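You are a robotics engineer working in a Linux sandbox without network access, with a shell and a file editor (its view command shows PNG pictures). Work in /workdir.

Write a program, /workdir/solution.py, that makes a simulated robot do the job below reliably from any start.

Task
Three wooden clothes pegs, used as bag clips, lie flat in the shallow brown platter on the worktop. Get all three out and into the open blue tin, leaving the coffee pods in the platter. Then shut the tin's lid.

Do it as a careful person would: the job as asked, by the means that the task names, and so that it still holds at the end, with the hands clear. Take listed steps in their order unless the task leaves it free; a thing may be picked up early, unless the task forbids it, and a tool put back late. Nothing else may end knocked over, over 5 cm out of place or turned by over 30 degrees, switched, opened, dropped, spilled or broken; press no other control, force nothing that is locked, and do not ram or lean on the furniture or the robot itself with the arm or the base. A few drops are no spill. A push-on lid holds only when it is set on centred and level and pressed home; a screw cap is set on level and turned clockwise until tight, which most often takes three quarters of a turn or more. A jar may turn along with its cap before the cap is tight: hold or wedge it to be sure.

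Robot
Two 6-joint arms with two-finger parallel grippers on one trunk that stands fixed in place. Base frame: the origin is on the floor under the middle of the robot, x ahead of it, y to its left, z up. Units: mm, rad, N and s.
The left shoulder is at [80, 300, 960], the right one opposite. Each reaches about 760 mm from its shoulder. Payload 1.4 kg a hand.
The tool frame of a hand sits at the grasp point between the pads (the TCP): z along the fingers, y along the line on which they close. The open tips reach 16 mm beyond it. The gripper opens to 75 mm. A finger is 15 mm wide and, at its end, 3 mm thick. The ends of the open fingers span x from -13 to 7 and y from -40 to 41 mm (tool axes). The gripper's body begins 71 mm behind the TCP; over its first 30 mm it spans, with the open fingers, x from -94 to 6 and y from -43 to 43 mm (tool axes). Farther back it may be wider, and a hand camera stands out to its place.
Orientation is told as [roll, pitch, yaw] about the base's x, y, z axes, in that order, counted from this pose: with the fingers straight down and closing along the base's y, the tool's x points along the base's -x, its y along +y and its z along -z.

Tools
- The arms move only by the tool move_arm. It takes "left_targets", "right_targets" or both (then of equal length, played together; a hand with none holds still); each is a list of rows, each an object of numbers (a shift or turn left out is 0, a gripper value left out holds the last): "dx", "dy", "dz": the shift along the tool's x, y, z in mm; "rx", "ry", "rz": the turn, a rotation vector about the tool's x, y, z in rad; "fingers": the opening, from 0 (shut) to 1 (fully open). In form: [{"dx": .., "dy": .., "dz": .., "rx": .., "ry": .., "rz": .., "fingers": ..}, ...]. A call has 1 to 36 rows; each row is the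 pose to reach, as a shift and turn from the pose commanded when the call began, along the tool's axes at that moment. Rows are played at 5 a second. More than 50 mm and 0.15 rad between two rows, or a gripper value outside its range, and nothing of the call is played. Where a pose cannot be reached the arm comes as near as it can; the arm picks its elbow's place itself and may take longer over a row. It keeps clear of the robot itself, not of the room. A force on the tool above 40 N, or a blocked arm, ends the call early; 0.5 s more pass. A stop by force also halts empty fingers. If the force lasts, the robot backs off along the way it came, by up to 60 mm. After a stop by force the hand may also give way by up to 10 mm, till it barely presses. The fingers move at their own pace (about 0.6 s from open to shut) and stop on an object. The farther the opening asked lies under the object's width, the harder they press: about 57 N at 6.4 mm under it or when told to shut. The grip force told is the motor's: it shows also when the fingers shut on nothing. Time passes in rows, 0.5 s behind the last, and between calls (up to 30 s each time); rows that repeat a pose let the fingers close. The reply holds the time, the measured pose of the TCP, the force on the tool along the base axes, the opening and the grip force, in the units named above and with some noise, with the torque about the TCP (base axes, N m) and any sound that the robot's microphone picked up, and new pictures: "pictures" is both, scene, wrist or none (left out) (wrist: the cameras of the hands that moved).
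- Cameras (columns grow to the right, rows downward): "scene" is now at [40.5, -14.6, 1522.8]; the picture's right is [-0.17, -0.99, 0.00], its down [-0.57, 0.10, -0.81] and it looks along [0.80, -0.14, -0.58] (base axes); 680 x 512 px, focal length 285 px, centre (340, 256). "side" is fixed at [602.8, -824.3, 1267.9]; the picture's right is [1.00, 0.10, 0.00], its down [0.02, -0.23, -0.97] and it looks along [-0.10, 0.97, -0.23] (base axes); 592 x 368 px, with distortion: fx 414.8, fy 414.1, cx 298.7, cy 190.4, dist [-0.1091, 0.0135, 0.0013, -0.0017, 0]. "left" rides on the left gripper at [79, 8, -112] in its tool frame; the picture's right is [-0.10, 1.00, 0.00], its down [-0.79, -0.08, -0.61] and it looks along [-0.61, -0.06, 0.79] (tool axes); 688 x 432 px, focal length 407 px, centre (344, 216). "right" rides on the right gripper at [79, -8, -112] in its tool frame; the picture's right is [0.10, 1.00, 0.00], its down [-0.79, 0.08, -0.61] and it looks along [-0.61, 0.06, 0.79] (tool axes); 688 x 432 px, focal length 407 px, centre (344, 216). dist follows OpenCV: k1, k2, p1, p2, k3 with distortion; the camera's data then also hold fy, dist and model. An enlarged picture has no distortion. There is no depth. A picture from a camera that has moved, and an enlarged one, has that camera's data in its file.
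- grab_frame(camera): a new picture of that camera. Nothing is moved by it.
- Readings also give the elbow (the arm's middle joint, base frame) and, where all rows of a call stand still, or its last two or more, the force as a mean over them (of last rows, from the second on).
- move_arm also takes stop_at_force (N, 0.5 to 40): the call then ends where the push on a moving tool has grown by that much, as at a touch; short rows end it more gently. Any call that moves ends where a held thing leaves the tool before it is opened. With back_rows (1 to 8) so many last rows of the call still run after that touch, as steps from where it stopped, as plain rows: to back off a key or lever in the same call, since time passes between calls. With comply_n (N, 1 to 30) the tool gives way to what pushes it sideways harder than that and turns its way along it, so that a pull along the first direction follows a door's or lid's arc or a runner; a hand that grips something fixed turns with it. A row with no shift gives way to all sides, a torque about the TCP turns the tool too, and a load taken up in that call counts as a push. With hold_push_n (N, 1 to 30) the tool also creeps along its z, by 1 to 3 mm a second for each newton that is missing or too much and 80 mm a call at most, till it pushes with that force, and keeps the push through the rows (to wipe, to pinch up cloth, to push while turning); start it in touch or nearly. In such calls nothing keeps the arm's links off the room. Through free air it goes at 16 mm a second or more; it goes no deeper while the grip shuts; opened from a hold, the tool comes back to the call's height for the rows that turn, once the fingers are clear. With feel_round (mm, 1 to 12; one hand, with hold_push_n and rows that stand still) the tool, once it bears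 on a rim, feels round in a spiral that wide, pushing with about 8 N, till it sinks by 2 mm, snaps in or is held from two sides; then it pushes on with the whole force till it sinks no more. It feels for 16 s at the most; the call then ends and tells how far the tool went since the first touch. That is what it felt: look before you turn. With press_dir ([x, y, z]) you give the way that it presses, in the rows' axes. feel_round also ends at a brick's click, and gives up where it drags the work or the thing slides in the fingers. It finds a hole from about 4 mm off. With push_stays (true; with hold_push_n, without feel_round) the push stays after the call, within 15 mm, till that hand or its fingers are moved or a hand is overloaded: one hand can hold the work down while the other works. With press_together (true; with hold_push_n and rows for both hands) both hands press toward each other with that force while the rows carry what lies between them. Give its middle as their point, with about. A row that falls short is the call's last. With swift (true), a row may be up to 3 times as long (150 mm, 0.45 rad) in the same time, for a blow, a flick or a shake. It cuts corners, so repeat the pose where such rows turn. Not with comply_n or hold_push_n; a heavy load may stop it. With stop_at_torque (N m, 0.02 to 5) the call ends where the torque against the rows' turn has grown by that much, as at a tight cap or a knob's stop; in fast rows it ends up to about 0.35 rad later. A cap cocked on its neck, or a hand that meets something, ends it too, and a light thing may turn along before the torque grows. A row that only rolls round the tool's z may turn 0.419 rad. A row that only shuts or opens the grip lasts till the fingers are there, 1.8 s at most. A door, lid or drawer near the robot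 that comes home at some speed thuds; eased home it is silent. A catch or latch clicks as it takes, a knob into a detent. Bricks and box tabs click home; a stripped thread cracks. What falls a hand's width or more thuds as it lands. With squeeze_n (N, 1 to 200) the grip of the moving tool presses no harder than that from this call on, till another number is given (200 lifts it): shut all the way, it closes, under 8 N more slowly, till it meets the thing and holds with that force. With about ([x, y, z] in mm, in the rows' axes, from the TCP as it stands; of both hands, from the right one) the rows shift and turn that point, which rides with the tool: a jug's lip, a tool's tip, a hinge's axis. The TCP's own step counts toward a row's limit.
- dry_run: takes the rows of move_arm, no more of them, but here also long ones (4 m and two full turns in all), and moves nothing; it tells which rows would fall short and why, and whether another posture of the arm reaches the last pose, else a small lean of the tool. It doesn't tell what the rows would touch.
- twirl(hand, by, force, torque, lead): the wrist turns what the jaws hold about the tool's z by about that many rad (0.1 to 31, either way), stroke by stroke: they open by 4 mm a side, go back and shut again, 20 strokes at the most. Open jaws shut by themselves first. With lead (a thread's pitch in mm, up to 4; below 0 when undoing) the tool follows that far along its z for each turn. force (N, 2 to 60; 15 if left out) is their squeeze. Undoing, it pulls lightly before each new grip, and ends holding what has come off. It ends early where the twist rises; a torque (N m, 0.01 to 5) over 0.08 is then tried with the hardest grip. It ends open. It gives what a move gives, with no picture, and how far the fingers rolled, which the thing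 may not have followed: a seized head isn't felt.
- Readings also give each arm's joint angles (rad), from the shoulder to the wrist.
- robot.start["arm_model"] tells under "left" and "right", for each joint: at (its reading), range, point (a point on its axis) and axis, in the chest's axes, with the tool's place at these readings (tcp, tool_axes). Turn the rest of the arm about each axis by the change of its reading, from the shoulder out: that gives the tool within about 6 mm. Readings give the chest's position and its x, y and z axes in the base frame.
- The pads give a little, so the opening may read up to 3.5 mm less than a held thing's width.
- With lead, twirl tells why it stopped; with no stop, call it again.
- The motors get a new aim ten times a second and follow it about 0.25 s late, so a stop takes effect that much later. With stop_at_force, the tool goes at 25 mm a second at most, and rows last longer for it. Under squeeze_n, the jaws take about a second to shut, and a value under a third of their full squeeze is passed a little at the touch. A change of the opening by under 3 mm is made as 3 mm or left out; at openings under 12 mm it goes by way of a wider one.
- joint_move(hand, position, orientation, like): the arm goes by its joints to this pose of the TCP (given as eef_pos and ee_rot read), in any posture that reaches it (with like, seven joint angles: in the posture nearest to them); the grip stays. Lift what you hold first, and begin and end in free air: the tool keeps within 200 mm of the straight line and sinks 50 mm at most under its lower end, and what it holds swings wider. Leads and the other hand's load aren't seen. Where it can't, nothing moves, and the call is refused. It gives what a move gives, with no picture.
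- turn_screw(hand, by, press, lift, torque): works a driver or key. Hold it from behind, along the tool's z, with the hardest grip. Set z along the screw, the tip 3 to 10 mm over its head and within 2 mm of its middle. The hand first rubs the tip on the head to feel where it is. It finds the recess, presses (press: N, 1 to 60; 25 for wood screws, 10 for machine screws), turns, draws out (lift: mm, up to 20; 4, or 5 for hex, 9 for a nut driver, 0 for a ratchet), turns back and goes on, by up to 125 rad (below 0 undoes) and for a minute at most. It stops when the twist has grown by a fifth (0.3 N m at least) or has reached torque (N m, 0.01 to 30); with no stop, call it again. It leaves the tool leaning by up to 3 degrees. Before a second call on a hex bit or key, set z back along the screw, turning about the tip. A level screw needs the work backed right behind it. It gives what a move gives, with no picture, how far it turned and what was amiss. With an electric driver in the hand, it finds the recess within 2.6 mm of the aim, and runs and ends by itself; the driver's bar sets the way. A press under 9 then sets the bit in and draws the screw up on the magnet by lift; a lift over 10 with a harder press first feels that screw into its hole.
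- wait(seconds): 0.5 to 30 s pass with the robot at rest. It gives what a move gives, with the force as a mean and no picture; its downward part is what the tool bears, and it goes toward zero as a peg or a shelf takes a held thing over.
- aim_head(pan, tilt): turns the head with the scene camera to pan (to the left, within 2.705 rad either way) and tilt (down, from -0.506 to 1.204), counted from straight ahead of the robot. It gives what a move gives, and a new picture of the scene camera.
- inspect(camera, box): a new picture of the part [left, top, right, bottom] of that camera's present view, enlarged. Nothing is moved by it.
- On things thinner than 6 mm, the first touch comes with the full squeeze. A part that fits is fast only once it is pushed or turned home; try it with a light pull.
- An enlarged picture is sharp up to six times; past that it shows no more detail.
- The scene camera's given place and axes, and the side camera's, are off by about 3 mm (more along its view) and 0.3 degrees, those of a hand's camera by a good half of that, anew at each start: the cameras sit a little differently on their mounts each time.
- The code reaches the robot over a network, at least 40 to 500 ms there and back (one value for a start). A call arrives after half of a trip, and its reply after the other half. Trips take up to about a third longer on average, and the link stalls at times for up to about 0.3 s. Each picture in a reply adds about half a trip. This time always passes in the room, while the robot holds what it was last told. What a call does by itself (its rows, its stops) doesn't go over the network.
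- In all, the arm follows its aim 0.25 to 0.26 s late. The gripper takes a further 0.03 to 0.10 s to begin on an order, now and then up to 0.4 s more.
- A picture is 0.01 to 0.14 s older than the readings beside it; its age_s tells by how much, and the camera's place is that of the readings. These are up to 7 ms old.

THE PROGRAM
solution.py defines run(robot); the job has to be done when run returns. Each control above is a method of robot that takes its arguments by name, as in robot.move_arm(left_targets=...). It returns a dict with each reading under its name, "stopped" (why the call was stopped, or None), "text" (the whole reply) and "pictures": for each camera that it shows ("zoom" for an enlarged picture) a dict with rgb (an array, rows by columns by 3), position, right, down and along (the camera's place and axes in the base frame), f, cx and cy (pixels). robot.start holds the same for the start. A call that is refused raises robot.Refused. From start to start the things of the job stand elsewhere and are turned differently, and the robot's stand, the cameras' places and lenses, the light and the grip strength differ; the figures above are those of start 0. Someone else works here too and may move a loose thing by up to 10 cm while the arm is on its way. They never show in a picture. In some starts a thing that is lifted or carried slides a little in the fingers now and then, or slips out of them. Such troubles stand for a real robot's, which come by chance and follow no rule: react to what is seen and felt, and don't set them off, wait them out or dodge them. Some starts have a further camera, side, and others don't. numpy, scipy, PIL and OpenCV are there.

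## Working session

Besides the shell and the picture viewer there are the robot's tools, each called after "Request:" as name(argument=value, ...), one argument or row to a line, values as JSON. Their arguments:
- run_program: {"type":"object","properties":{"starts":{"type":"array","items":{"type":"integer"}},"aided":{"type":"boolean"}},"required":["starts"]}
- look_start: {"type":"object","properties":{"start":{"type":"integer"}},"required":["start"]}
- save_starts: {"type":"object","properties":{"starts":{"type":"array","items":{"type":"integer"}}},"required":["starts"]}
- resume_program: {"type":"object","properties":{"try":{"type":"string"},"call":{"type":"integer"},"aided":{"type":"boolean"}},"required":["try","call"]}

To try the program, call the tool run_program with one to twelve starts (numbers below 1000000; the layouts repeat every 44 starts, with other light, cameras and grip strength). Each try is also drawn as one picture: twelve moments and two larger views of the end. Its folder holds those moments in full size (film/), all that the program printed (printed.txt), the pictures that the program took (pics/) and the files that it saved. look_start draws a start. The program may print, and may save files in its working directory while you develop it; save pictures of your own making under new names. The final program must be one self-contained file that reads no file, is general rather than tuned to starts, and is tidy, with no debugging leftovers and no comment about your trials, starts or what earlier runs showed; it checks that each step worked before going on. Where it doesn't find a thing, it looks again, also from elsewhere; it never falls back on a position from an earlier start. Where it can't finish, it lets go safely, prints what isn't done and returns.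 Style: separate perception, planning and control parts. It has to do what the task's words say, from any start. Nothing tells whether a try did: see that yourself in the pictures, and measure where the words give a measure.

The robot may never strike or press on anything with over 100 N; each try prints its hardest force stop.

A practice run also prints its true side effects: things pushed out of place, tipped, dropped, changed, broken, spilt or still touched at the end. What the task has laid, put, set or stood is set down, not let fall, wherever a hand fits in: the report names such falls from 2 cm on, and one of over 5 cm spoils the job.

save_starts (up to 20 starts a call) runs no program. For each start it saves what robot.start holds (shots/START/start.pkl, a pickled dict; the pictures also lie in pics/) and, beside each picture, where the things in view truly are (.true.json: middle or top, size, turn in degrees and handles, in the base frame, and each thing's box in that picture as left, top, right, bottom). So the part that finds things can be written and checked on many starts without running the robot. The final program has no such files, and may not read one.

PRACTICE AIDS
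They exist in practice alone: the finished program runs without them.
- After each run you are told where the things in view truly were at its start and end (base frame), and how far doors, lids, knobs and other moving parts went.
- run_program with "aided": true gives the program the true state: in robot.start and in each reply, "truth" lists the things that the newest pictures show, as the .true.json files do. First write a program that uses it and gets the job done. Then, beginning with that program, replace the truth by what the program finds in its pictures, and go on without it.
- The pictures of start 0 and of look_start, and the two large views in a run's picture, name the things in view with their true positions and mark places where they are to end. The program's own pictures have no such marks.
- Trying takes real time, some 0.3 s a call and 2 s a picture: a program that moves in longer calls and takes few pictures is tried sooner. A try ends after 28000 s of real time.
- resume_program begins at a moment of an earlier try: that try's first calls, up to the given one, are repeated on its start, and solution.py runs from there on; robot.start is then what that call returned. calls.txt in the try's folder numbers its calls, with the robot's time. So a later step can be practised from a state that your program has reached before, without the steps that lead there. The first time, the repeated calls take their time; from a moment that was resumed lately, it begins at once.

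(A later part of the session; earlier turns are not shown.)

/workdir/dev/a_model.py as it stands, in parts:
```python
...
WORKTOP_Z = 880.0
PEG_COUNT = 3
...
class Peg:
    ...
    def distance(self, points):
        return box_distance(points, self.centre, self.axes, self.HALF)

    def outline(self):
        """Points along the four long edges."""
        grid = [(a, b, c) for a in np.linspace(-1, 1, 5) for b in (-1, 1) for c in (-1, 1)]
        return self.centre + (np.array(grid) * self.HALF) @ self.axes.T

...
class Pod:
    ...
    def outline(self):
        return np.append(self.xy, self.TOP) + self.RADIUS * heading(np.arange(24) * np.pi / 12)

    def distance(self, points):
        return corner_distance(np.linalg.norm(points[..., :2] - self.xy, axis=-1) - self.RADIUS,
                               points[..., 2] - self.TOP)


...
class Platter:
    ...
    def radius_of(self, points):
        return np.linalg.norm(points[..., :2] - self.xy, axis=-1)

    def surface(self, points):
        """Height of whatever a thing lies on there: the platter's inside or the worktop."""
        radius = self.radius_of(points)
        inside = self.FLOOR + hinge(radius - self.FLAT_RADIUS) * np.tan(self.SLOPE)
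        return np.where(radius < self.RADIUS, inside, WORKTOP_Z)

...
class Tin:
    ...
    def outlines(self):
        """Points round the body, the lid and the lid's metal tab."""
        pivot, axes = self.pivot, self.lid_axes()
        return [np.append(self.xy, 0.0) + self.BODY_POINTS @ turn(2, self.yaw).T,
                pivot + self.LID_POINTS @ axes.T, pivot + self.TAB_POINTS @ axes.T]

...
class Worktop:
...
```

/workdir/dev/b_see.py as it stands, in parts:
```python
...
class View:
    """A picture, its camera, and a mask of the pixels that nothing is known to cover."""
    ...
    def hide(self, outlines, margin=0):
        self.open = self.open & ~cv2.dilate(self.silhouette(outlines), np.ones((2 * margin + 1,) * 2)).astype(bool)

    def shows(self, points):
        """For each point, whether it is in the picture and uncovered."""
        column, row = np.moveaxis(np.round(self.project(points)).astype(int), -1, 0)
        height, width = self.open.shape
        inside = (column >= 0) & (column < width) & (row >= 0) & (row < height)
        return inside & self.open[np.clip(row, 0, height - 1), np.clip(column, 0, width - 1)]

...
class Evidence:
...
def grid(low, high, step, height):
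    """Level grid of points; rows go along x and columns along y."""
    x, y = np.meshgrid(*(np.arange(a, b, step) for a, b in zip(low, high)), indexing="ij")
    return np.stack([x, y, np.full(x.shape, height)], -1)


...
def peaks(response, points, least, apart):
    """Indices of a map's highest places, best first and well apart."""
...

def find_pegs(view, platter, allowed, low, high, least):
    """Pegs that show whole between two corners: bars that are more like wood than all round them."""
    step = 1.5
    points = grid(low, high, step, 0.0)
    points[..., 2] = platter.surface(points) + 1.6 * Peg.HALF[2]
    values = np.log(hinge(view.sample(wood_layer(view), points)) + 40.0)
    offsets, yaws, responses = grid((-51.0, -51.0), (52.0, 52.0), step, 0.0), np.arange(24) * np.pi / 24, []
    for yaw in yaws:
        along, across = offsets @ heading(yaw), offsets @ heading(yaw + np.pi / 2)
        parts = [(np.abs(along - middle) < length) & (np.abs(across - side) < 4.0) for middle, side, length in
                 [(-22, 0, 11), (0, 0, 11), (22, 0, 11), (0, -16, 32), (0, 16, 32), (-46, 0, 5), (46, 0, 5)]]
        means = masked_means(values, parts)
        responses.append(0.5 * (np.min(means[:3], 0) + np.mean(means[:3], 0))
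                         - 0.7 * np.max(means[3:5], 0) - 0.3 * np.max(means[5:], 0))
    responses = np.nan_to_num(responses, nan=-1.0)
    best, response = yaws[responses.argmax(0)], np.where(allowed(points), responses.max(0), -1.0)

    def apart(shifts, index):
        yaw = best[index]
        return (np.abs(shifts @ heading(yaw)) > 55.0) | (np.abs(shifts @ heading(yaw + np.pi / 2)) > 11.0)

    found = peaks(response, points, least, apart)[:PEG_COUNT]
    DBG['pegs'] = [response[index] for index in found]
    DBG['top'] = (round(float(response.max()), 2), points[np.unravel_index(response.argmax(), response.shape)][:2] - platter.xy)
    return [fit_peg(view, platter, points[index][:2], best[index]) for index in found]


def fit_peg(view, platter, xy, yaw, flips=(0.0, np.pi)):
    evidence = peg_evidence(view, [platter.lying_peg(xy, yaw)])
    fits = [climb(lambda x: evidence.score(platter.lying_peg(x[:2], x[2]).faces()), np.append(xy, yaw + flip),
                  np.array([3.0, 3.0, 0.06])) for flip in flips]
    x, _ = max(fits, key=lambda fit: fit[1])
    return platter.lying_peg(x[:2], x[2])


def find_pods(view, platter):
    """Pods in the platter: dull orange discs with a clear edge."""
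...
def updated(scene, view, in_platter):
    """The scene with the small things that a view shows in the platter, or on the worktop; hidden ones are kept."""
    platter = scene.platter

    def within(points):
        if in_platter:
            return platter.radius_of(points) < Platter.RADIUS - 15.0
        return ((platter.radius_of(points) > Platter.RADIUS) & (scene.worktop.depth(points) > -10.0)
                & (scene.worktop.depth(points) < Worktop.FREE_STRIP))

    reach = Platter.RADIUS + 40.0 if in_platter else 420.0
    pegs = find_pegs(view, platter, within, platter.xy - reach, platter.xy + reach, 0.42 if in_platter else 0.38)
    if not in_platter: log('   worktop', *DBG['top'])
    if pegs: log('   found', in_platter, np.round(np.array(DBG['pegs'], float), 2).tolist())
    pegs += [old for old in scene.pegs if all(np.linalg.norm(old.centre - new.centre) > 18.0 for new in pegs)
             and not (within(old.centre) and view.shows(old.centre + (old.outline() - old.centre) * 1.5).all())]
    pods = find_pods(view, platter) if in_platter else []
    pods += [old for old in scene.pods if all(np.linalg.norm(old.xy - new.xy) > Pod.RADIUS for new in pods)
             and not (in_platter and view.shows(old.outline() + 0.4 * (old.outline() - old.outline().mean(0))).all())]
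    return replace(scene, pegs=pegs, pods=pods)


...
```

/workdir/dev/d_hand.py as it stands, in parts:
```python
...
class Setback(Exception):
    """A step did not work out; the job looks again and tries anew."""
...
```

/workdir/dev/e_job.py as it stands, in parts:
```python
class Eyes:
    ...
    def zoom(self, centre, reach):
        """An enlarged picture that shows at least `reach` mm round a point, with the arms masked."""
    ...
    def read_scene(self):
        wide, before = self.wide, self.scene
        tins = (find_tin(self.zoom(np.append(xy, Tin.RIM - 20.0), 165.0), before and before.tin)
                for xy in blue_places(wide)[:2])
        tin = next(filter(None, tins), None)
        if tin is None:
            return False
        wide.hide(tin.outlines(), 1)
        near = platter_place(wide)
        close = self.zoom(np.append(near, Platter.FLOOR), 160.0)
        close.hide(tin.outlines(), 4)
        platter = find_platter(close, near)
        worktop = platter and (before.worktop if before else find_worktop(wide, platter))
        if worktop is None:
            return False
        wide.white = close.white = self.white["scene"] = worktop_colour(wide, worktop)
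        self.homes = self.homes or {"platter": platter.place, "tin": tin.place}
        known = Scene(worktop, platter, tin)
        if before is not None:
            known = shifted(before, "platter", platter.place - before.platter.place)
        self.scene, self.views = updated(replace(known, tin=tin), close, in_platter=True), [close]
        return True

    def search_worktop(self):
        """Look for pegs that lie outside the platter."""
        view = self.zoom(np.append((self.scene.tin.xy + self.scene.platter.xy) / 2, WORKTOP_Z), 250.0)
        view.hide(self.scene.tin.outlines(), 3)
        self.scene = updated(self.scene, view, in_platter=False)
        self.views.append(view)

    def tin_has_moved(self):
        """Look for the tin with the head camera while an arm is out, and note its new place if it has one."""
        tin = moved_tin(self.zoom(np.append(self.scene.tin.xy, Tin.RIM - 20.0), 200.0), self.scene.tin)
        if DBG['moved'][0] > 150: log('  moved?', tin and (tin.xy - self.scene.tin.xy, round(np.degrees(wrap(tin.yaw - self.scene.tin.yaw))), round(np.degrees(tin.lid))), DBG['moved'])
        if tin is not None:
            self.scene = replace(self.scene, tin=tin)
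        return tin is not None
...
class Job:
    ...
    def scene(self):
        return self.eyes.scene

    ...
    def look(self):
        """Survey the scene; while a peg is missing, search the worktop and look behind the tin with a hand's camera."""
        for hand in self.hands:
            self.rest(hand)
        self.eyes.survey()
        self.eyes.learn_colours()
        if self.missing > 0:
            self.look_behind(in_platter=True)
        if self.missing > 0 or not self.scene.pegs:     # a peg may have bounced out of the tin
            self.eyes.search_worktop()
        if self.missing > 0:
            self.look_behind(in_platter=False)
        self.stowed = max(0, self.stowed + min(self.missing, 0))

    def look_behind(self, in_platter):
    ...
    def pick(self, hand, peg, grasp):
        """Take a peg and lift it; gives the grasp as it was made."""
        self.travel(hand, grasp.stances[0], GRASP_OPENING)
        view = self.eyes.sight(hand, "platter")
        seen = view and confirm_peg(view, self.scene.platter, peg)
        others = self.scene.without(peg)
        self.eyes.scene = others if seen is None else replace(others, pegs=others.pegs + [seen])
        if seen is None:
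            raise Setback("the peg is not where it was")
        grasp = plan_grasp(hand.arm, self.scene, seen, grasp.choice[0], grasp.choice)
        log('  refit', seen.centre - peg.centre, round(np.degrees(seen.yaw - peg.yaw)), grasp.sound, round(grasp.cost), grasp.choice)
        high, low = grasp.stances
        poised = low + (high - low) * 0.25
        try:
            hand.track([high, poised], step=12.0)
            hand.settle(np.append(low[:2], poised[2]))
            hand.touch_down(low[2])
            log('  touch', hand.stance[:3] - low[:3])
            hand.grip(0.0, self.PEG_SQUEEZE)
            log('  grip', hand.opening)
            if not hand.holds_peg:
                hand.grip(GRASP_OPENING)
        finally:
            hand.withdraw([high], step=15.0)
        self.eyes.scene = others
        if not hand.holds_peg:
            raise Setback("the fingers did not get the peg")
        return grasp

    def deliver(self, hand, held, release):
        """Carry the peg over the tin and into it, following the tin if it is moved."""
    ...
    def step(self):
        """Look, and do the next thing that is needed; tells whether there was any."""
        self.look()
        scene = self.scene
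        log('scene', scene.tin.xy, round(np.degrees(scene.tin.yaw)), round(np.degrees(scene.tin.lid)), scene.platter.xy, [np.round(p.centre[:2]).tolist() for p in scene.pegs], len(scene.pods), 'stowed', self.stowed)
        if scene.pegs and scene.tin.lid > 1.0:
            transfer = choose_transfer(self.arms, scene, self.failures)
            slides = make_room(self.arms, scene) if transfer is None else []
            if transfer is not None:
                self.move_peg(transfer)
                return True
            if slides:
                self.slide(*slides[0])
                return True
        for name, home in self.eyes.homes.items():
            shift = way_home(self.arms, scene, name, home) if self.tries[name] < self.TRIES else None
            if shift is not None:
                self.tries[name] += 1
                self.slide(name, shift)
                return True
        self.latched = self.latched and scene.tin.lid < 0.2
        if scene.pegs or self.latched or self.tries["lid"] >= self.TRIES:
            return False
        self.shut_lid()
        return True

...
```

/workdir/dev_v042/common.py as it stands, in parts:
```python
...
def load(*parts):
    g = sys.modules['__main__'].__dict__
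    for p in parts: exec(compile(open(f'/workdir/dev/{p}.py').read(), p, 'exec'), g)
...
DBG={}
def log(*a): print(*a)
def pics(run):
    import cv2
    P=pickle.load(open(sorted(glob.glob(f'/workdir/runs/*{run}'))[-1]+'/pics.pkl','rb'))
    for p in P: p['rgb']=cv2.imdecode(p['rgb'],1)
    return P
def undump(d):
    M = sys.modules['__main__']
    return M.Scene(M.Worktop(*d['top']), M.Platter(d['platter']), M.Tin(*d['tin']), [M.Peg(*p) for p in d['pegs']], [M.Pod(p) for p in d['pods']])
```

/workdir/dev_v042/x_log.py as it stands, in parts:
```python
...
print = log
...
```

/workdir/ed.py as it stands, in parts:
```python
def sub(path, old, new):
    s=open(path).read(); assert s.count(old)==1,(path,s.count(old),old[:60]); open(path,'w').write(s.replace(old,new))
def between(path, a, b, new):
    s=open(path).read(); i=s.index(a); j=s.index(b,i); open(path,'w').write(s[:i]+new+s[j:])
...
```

```bash
cd /workdir && cat dev/d_hand.py; cat dev/x_log.py
```

```text
# =============================================================================
# Control
# =============================================================================

class Setback(Exception):
    """A step did not work out; the job looks again and tries anew."""


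class Hand:
    """Moves one arm along stances, and keeps track of the pose it has been told."""

    ROW_KEYS = ("dx", "dy", "dz", "rx", "ry", "rz")

    def __init__(self, robot, name):
        self.robot, self.name = robot, name
        self.arm = ArmModel(robot.start, name)
        self.reply = robot.start
        self.told = self.reading()
        self.trim = np.zeros(3)     # added to the aim against the soft joints' lag
        self.adrift = False         # a call was cut short, so `told` is only an estimate
        self.sounds = ""

    def reading(self):
        return read_pose(self.reply, self.name)

    @property
    def pose(self):
        return self.arm.as_true(*self.reading())

    @property
    def stance(self):
        return self.arm.stance(*self.pose)

    @property
    def aimed(self):
        """The stance that the hand has been told, less the trim."""
        tcp, axes = self.told
        return self.arm.stance(*self.arm.as_true(tcp - self.trim, axes))

    @property
    def opening(self):
        return self.reply[self.name + "_grip_width"]

    @property
    def holds_peg(self):
        return 6.0 < self.opening < 16.0

    @property
    def is_empty(self):
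        return self.opening < 2.5

    @property
    def force(self):
        return np.array(self.reply[self.name + "_force"], float)

    def as_told(self, stances):
        return list(zip(*self.arm.as_read(*self.arm.pose(stances))))

    def call(self, rows, **options):
        """Play rows; tells whether they all ran."""
        try:
            self.reply = self.robot.move_arm(**{self.name + "_targets": rows}, **options)
        except self.robot.Refused as refusal:
            raise Setback(f"a move was refused: {refusal}") from None
        self.sounds += " ".join(line for line in self.reply["text"].splitlines() if line.startswith("heard"))
        return not self.reply["stopped"] and "out of reach" not in self.reply["text"]

    def play(self, poses, dwell=0, opening=None, **options):
        """Go through poses as the motors read them, one a row; tells whether it got to the end."""
        poses = poses + poses[-1:] * dwell
        for first in range(0, len(poses), 36):
            chunk, (tcp, axes) = poses[first:first + 36], self.told
            steps = [(*((point - tcp) @ axes), *Rotation.from_matrix(axes.T @ frame).as_rotvec())
                     for point, frame in chunk]
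            rows = [dict(zip(self.ROW_KEYS, map(float, step))) for step in steps]
            if opening is not None:
                for row in rows:
                    row["fingers"] = opening / FULL_OPENING
            if not self.call(rows, **options):
                self.told, self.trim, self.adrift = self.reading(), np.zeros(3), True
                return False
            self.told = chunk[-1]
        return True

    def follow(self, stances, step=25.0, **options):
        """Go through stances in rows of about `step` mm; tells whether it got to the end."""
        rows = spaced(self.arm, np.vstack([self.aimed, stances]), step)
        return self.play([(tcp + self.trim, axes) for tcp, axes in self.as_told(rows)], **options)

    def reach(self, stances, step=25.0, **options):
        if not self.follow(stances, step, **options):
            raise Setback("the arm did not get there: " + (self.reply["stopped"] or "out of reach"))

    def track(self, stances, step=8.0, gains=(0.7, 0.7, 0.5)):
        """Go through stances in short legs, trimming the aim after each by what the fingertips are off."""
        DBG['errs'] = errs = []
        for stance in spaced(self.arm, np.vstack([self.aimed, stances]), step):
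            self.trim = self.trim + gains * (self.aimed[:3] - self.stance[:3])
            if np.linalg.norm(self.trim) > 60.0:
                raise Setback("the hand is held up")
            self.reach([stance], 1.2 * step)
            DBG['errs'].append(np.round(self.stance[:3] - stance[:3]).astype(int).tolist())
        log('   tracked', len(errs), np.abs(errs).max(0), np.abs(errs[len(errs) // 2:]).max(0), np.round(self.trim))

    def withdraw(self, stances, step=8.0):
        """Leave a tight place from where the hand truly is, going on after an interruption."""
        self.trim = self.told[0] - self.reading()[0]
        for stance in stances:
            try:
                self.track([stance], step)
            except Setback:
                self.relax()
                self.follow([stance], step)

    def anchor(self, stance):
        """In free air, tell a stance outright, so that the told pose is known again."""
        (tcp, axes), = self.as_told(stance[None])
        angles = Rotation.from_matrix(axes @ TOOL_DOWN).as_euler("xyz")
        try:
            self.reply = self.robot.joint_move(hand=self.name, position=tcp.tolist(), orientation=angles.tolist(),
                                               like=list(self.reply[self.name + "_joint angles"]))
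        except self.robot.Refused:
            return      # the estimate serves till the next chance
        self.told, self.adrift = (tcp, axes), False

    def nudge(self, shift, step=5.0, **options):
        """Shift the aim without turning the hand."""
        tcp, axes = self.told
        count = max(1, int(np.ceil(np.linalg.norm(shift) / step)))
        self.trim = self.trim + shift
        return self.play([(tcp + np.asarray(shift) * (k + 1) / count, axes) for k in range(count)], **options)

    def settle(self, tip, tolerance=1.5, axes=(1.0, 1.0, 1.0), rounds=3):
        """Trim the aim till the fingertips are at a place, along the chosen base axes."""
        for _ in range(rounds):
            error = (tip[:3] - self.stance[:3]) * axes
            if np.linalg.norm(error) < tolerance:
                return
            self.nudge(np.clip(error, -8.0, 8.0), dwell=1)

    def relax(self):
        """Have the next move take the trim out of the aim."""
        self.trim = np.zeros(3)

    def grip(self, opening, squeeze=200.0):
        self.call([{"fingers": opening / FULL_OPENING}] * 3, squeeze_n=squeeze)

    def pinch_gently(self, squeeze):
        """Shut on a wall without a jolt."""
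        widths = np.arange(self.opening, 13.0, -3.5)
        self.call([{"fingers": width / FULL_OPENING} for width in widths for _ in range(2)])
        self.call([{"fingers": 0.0}] * 8, squeeze_n=5.0)
        self.grip(0.0, squeeze)

    def release_gently(self, opening):
        self.grip(0.0, 3.0)
        widths = np.arange(self.opening + 3.5, opening + 3.5, 3.5)
        self.call([{"fingers": width / FULL_OPENING} for width in widths for _ in range(3)])

    def touch_down(self, height, doubt=12.0):
        """Sink till the fingertips stop following, about at a height; tells whether they met something."""
        stalled = 0
        for _ in range(16):
            before = self.stance[2]
            stride = float(np.clip(before - height - 4.0, 4.0, 12.0))
            if before < height - doubt or not self.nudge(-stride * UP, step=4.0, dwell=1):
                return False
            stalled = stalled + 1 if before - self.stance[2] < 1.0 else 0
            above = self.stance[2] - height
            if stalled >= (1 if above < 5.0 else 2) and above < doubt or stalled > 4:
                return above < doubt
        return False

    def press_till_click(self, spot):
        """Press down ever harder while holding the fingertips over a spot; tells whether a catch clicked.

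        The soft joints give way forward under the load, so the aim is drawn back step by step.
        """
        target = np.append(spot[:3], self.stance[3:])
        aims = [self.arm.stance(*self.arm.as_true(*self.told))]
        start = self.stance
        while "click" not in self.sounds and aims[0][2] - aims[-1][2] < 190.0 and self.force[2] < 32.0:
            drift = np.clip(target - self.stance, -5.0, 5.0) * (1, 1, 0, 1, 1, 0)
            aims.append(aims[-1] + drift - (0.0, 0.0, 7.0, 0.0, 0.0, 0.0))
            if not self.play(self.as_told(blend(np.array(aims[-2:]), 2)[1:]), dwell=1):
                return "click" in self.sounds
            DBG.setdefault('press', []).append((aims[0][2] - aims[-1][2], *self.force, *(self.stance - start)[:3], *np.degrees((self.stance - aims[-1])[3:5])))
            if np.linalg.norm((self.stance - start)[:2]) > 16.0 or start[2] - self.stance[2] > 25.0:
                break
        self.play(self.as_told(np.array(aims[::-1])))
        return "click" in self.sounds


import pickle, io, contextlib, traceback
np.set_printoptions(precision=1, suppress=True, linewidth=250)
DBG = {}
NOW = [0.0]
import builtins
def log(*a): builtins.print(f'{NOW[0]:.0f}', *a)
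print = log
JOB = []
def dump():
    sc = JOB[0].scene
    return sc and dict(top=(sc.worktop.inward, sc.worktop.edge), platter=sc.platter.xy, tin=(sc.tin.xy, sc.tin.yaw, sc.tin.lid), pegs=[(p.centre, p.axes) for p in sc.pegs], pods=[p.xy for p in sc.pods], white=dict(JOB[0].eyes.white), err={a.hand: list(a.sightings) for a in JOB[0].arms})
def SNAP(): JOB[0].eyes.zoom(np.append(JOB[0].scene.platter.xy, 900.0), 260.0)
class Recorder:
    def __init__(self, robot):
        self.rd0 = {}; self.robot, self.start, self.Refused, self.pics, self.n, self.last = robot, robot.start, robot.Refused, [], 0, None
    def __getattr__(self, name):
        def call(**k):
            r = getattr(self.robot, name)(**k); self.n += 1; self.rd = r if 'left_eef_pos' in r else getattr(self, 'rd0', {}); self.rd0 = self.rd; NOW[0] = r.get('time_s', NOW[0])
            if r.get('stopped'): log('   STOP', self.n, r['stopped'])
            for l in r['text'].splitlines():
                if 'out of reach' in l or (l.startswith('heard') and 'click' not in l): log('   !', self.n, l[:150])
            for cam, p in r.get('pictures', {}).items():
                self.pics.append(dict(p, rgb=cv2.imencode('.jpg', p['rgb'], [1, 96, cv2.IMWRITE_JPEG_SAMPLING_FACTOR, cv2.IMWRITE_JPEG_SAMPLING_FACTOR_444])[1], cam=cam, scene=dump(), call=self.n, t=NOW[0], truth=r.get('truth'), reply={k: v for k, v in self.rd.items() if k.startswith(('left', 'right'))}))
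            if r.get('pictures') and r.get('truth'):
                t = [(t['centre'][:2], t['yaw']) for t in r['truth'] if t['name'] == 'soda tin']
                if t and (self.last is None or np.abs(np.subtract(t[0][0], self.last)).max() > 2.5): self.last = t[0][0]; log('   TRUE tin', t[0])
            return r
        return call
def run(robot):
    buf = io.StringIO(); R = Recorder(robot)
    try:
        with contextlib.redirect_stdout(buf):
            try: JOB[:] = [Job(R)]; JOB[0].run()
            except Exception: traceback.print_exc(file=buf); raise
    finally:
        open('log.txt','w').write(buf.getvalue()); pickle.dump(R.pics, open('pics.pkl','wb'))
```

```bash
cd /workdir && sed -n 260,300p dev/a_model.py; cat ed.py build.sh final.py; cp -r dev dev_v058
```

```text
@dataclass(frozen=True)
class Scene:
    worktop: Worktop
    platter: Platter
    tin: Tin
    pegs: list = field(default_factory=list)
    pods: list = field(default_factory=list)

    def without(self, peg):
        return replace(self, pegs=[other for other in self.pegs if other is not peg])

    def ground_distance(self, points):
        in_platter = self.platter.radius_of(points) < Platter.FLAT_RADIUS + 8.0
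        level = np.where(in_platter, Platter.FLOOR, WORKTOP_Z)
        return corner_distance(points[..., 2] - level, -self.worktop.depth(points))

    def appliance_distance(self, points):
        return corner_distance(Worktop.FREE_STRIP - self.worktop.depth(points),
                               Platter.RADIUS + 15.0 - self.platter.radius_of(points))

    def small_things_distance(self, points):
        distance = np.full(points.shape[:-1], 100.0)
        low = points[..., 2] < Pod.TOP + 35.0
        if low.any() and (self.pegs or self.pods):
            distance[low] = np.minimum.reduce([thing.distance(points[low]) for thing in self.pegs + self.pods])
        return distance


def tool_pose(grip):
    """TCP and tool axes for rows of (fingertip x, y, z, azimuth, tilt, lean).

    The fingers are tilted from straight down toward the azimuth, about the line on which
    they close; lean raises that line from level.
    """
    grip = np.asarray(grip, float)
    axes = turn(2, grip[..., 3]) @ turn(0, grip[..., 5]) @ turn(1, -grip[..., 4]) @ TOOL_DOWN
    return grip[..., :3] - axes @ TIP, axes


def finger_points(opening):
def sub(path, old, new):
    s=open(path).read(); assert s.count(old)==1,(path,s.count(old),old[:60]); open(path,'w').write(s.replace(old,new))
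def between(path, a, b, new):
    s=open(path).read(); i=s.index(a); j=s.index(b,i); open(path,'w').write(s[:i]+new+s[j:])
H,J,C,A,B,X='dev/d_hand.py','dev/e_job.py','dev/c_plan.py','dev/a_model.py','dev/b_see.py','dev/x_log.py'
#!/bin/bash
cd /workdir; (cat dev/a_model.py; echo; echo; cat dev/b_see.py; echo; echo; cat dev/c_plan.py; echo; echo; cat dev/d_hand.py dev/e_job.py dev/x_log.py) > solution.py; python3 -m py_compile solution.py
import re
parts=[open(f'dev/{p}.py').read().strip('\n') for p in ('a_model','b_see','c_plan','d_hand','e_job')]
text='\n\n\n'.join(parts)+'\n\n\ndef run(robot):\n    Job(robot).run()\n'
text=''.join(l for l in text.splitlines(True) if not re.match(r'\s*((if .*: )?log\(|DBG)',l))
assert 'DBG' not in text and not re.search(r'(?<![.\w])log\(',text)
open('solution.py','w').write(text); compile(text,'solution.py','exec')
```

```bash
cd /workdir && cat > e1.py <<'E'
from ed import *
sub(A,"""    pods: list = field(default_factory=list)

    def without""","""    pods: list = field(default_factory=list)
    lookalikes: list = field(default_factory=list)      # stripes of the worktop that could be taken for pegs

    def without""")
between(B,"def find_pegs(","    points[..., 2] = platter.surface(points) + 1.6",'''def lies_in(scene, points, in_platter):
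    """Whether points lie in the platter, or else on the worktop's free strip round it."""
    radius, depth = scene.platter.radius_of(points), scene.worktop.depth(points)
    if in_platter:
        return radius < Platter.RADIUS - 15.0
    return (radius > Platter.RADIUS) & (depth > -10.0) & (depth < Worktop.FREE_STRIP)


def find_pegs(view, scene, in_platter, least):
    """Pegs that show whole in the platter, or on the worktop: bars that are more like wood than all round them."""
    platter, step, reach = scene.platter, 1.5, Platter.RADIUS + 40.0 if in_platter else 420.0
    points = grid(platter.xy - reach, platter.xy + reach, step, 0.0)
''')
sub(B,"""    best, response = yaws[responses.argmax(0)], np.where(allowed(points), responses.max(0), -1.0)
""","""    allowed = np.all([lies_in(scene, points, in_platter),
                      *(stripe.distance(points) > 15.0 for stripe in scene.lookalikes if not in_platter)], 0)
    best, response = yaws[responses.argmax(0)], np.where(allowed, responses.max(0), -1.0)
""")
sub(B,"""    found = peaks(response, points, least, apart)[:PEG_COUNT]
""","""    found = peaks(response, points, least, apart)[:PEG_COUNT + 1]
""")
sub(B,"""    return [fit_peg(view, platter, points[index][:2], best[index]) for index in found]
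""","""    fits = [fit_peg(view, platter, points[index][:2], best[index]) for index in found]
    return [peg for count, peg in enumerate(fits)
            if all(np.linalg.norm(peg.centre - other.centre) > 9.0 for other in fits[:count])][:PEG_COUNT]
""")
between(B,"    platter = scene.platter\n\n    def within","    if not in_platter: log","    pegs = find_pegs(view, scene, in_platter, 0.42 if in_platter else 0.38)\n")
sub(B,"""             and not (within(old.centre) and view.shows(old.centre + (old.outline() - old.centre) * 1.5).all())]
    pods = find_pods(view, platter) if in_platter else []""","""             and not (lies_in(scene, old.centre, in_platter)
                      and view.shows(old.centre + (old.outline() - old.centre) * 1.5).all())]
    pods = find_pods(view, scene.platter) if in_platter else []""")
sub(J,"""        self.scene, self.views = updated(replace(known, tin=tin), close, in_platter=True), [close]
        return True

    def search_worktop(self):
        \"\"\"Look for pegs that lie outside the platter.\"\"\"
        view = self.zoom(np.append((self.scene.tin.xy + self.scene.platter.xy) / 2, WORKTOP_Z), 250.0)
        view.hide(self.scene.tin.outlines(), 3)
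        self.scene = updated(self.scene, view, in_platter=False)
        self.views.append(view)
""","""        self.scene, self.views = updated(replace(known, tin=tin), close, in_platter=True), [close]
        if before is None:      # as yet all the pegs lie in the platter
            self.scene = replace(self.scene, lookalikes=find_pegs(self.worktop_view(), self.scene, False, 0.25))
            log('   lookalikes', [np.round(p.centre[:2]).tolist() for p in self.scene.lookalikes], np.round(np.array(DBG['pegs'], float), 2).tolist())
        return True

    def worktop_view(self):
        view = self.zoom(np.append((self.scene.tin.xy + self.scene.platter.xy) / 2, WORKTOP_Z), 250.0)
        view.hide(self.scene.tin.outlines(), 3)
        return view

    def search_worktop(self):
        \"\"\"Look for pegs that lie outside the platter.\"\"\"
        self.views.append(self.worktop_view())
        self.scene = updated(self.scene, self.views[-1], in_platter=False)
""")
sub(J,"""        self.stowed = max(0, self.stowed + min(self.missing, 0))
""","")
sub(J,"""            raise Setback("the fingers did not get the peg")
        return grasp
""","""            raise Setback("the fingers did not get the peg")
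        self.stowed = min(self.stowed, PEG_COUNT - 1)
        return grasp
""")
sub(J,"""        if scene.pegs and scene.tin.lid > 1.0:
            transfer""","""        all_in = self.stowed >= PEG_COUNT       # what is then still taken for a peg gets only a few tries
        if scene.pegs and scene.tin.lid > 1.0 and self.tries["further peg"] < self.TRIES:
            self.tries["further peg"] += all_in
            transfer""")
sub(J,"""        if scene.pegs or self.latched or self.tries["lid"] >= self.TRIES:""","""        if (scene.pegs and not all_in) or self.latched or self.tries["lid"] >= self.TRIES:""")
E
python3 e1.py && ./build.sh && sed -n '/^def updated/,/^def blind/p' dev/b_see.py
cat > t_ph.py <<'E'
import sys; sys.path.insert(0,'dev')
from common import *
import cv2, time
load('a_model','b_see','c_plan')
P=pics('058_start184'); p=P[-1]; sc=undump(p['scene']); sc=replace(sc,tin=Tin(np.array([590.8,20.9]),np.radians(165),Tin.LID_OPEN))
v=View(p,p['scene']['white']['scene']); v.hide(sc.tin.outlines(),3)
t=time.time(); L=find_pegs(v,sc,False,0.25); print([q.centre for q in L],DBG['pegs'],time.time()-t)
t=time.time(); print(updated(replace(sc,lookalikes=L),v,False).pegs,time.time()-t)
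P=pics('058_start233'); i=[k for k,q in enumerate(P) if abs(q['t']-278)<6 and q['cam']=='zoom']; print(i)
p=P[i[-1]]; sc=undump(p['scene']); v=View(p,p['scene']['white']['scene']); v.hide(sc.tin.outlines(),4); print([q.centre for q in updated(sc,v,True).pegs])
E
python3 t_ph.py
```

```text
def updated(scene, view, in_platter):
    """The scene with the small things that a view shows in the platter, or on the worktop; hidden ones are kept."""
    pegs = find_pegs(view, scene, in_platter, 0.42 if in_platter else 0.38)
    if not in_platter: log('   worktop', *DBG['top'])
    if pegs: log('   found', in_platter, np.round(np.array(DBG['pegs'], float), 2).tolist())
    pegs += [old for old in scene.pegs if all(np.linalg.norm(old.centre - new.centre) > 18.0 for new in pegs)
             and not (lies_in(scene, old.centre, in_platter)
                      and view.shows(old.centre + (old.outline() - old.centre) * 1.5).all())]
    pods = find_pods(view, scene.platter) if in_platter else []
    pods += [old for old in scene.pods if all(np.linalg.norm(old.xy - new.xy) > Pod.RADIUS for new in pods)
             and not (in_platter and view.shows(old.outline() + 0.4 * (old.outline() - old.outline().mean(0))).all())]
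    return replace(scene, pegs=pegs, pods=pods)


def blind_spot(scene, views, in_platter):
[array([ 775.47, -267.69,  885.  ]), array([ 520.48, -131.14,  885.  ]), array([ 764.57, -179.86,  885.  ])] [np.float32(0.38304317), np.float32(0.29085755), np.float32(0.2878461)] 4.038136959075928
   worktop 0.19 [-12. 159.]
[] 3.8130624294281006
[51, 52]
   found True [1.37]
[array([ 719.83, -185.59,  891.  ])]
```

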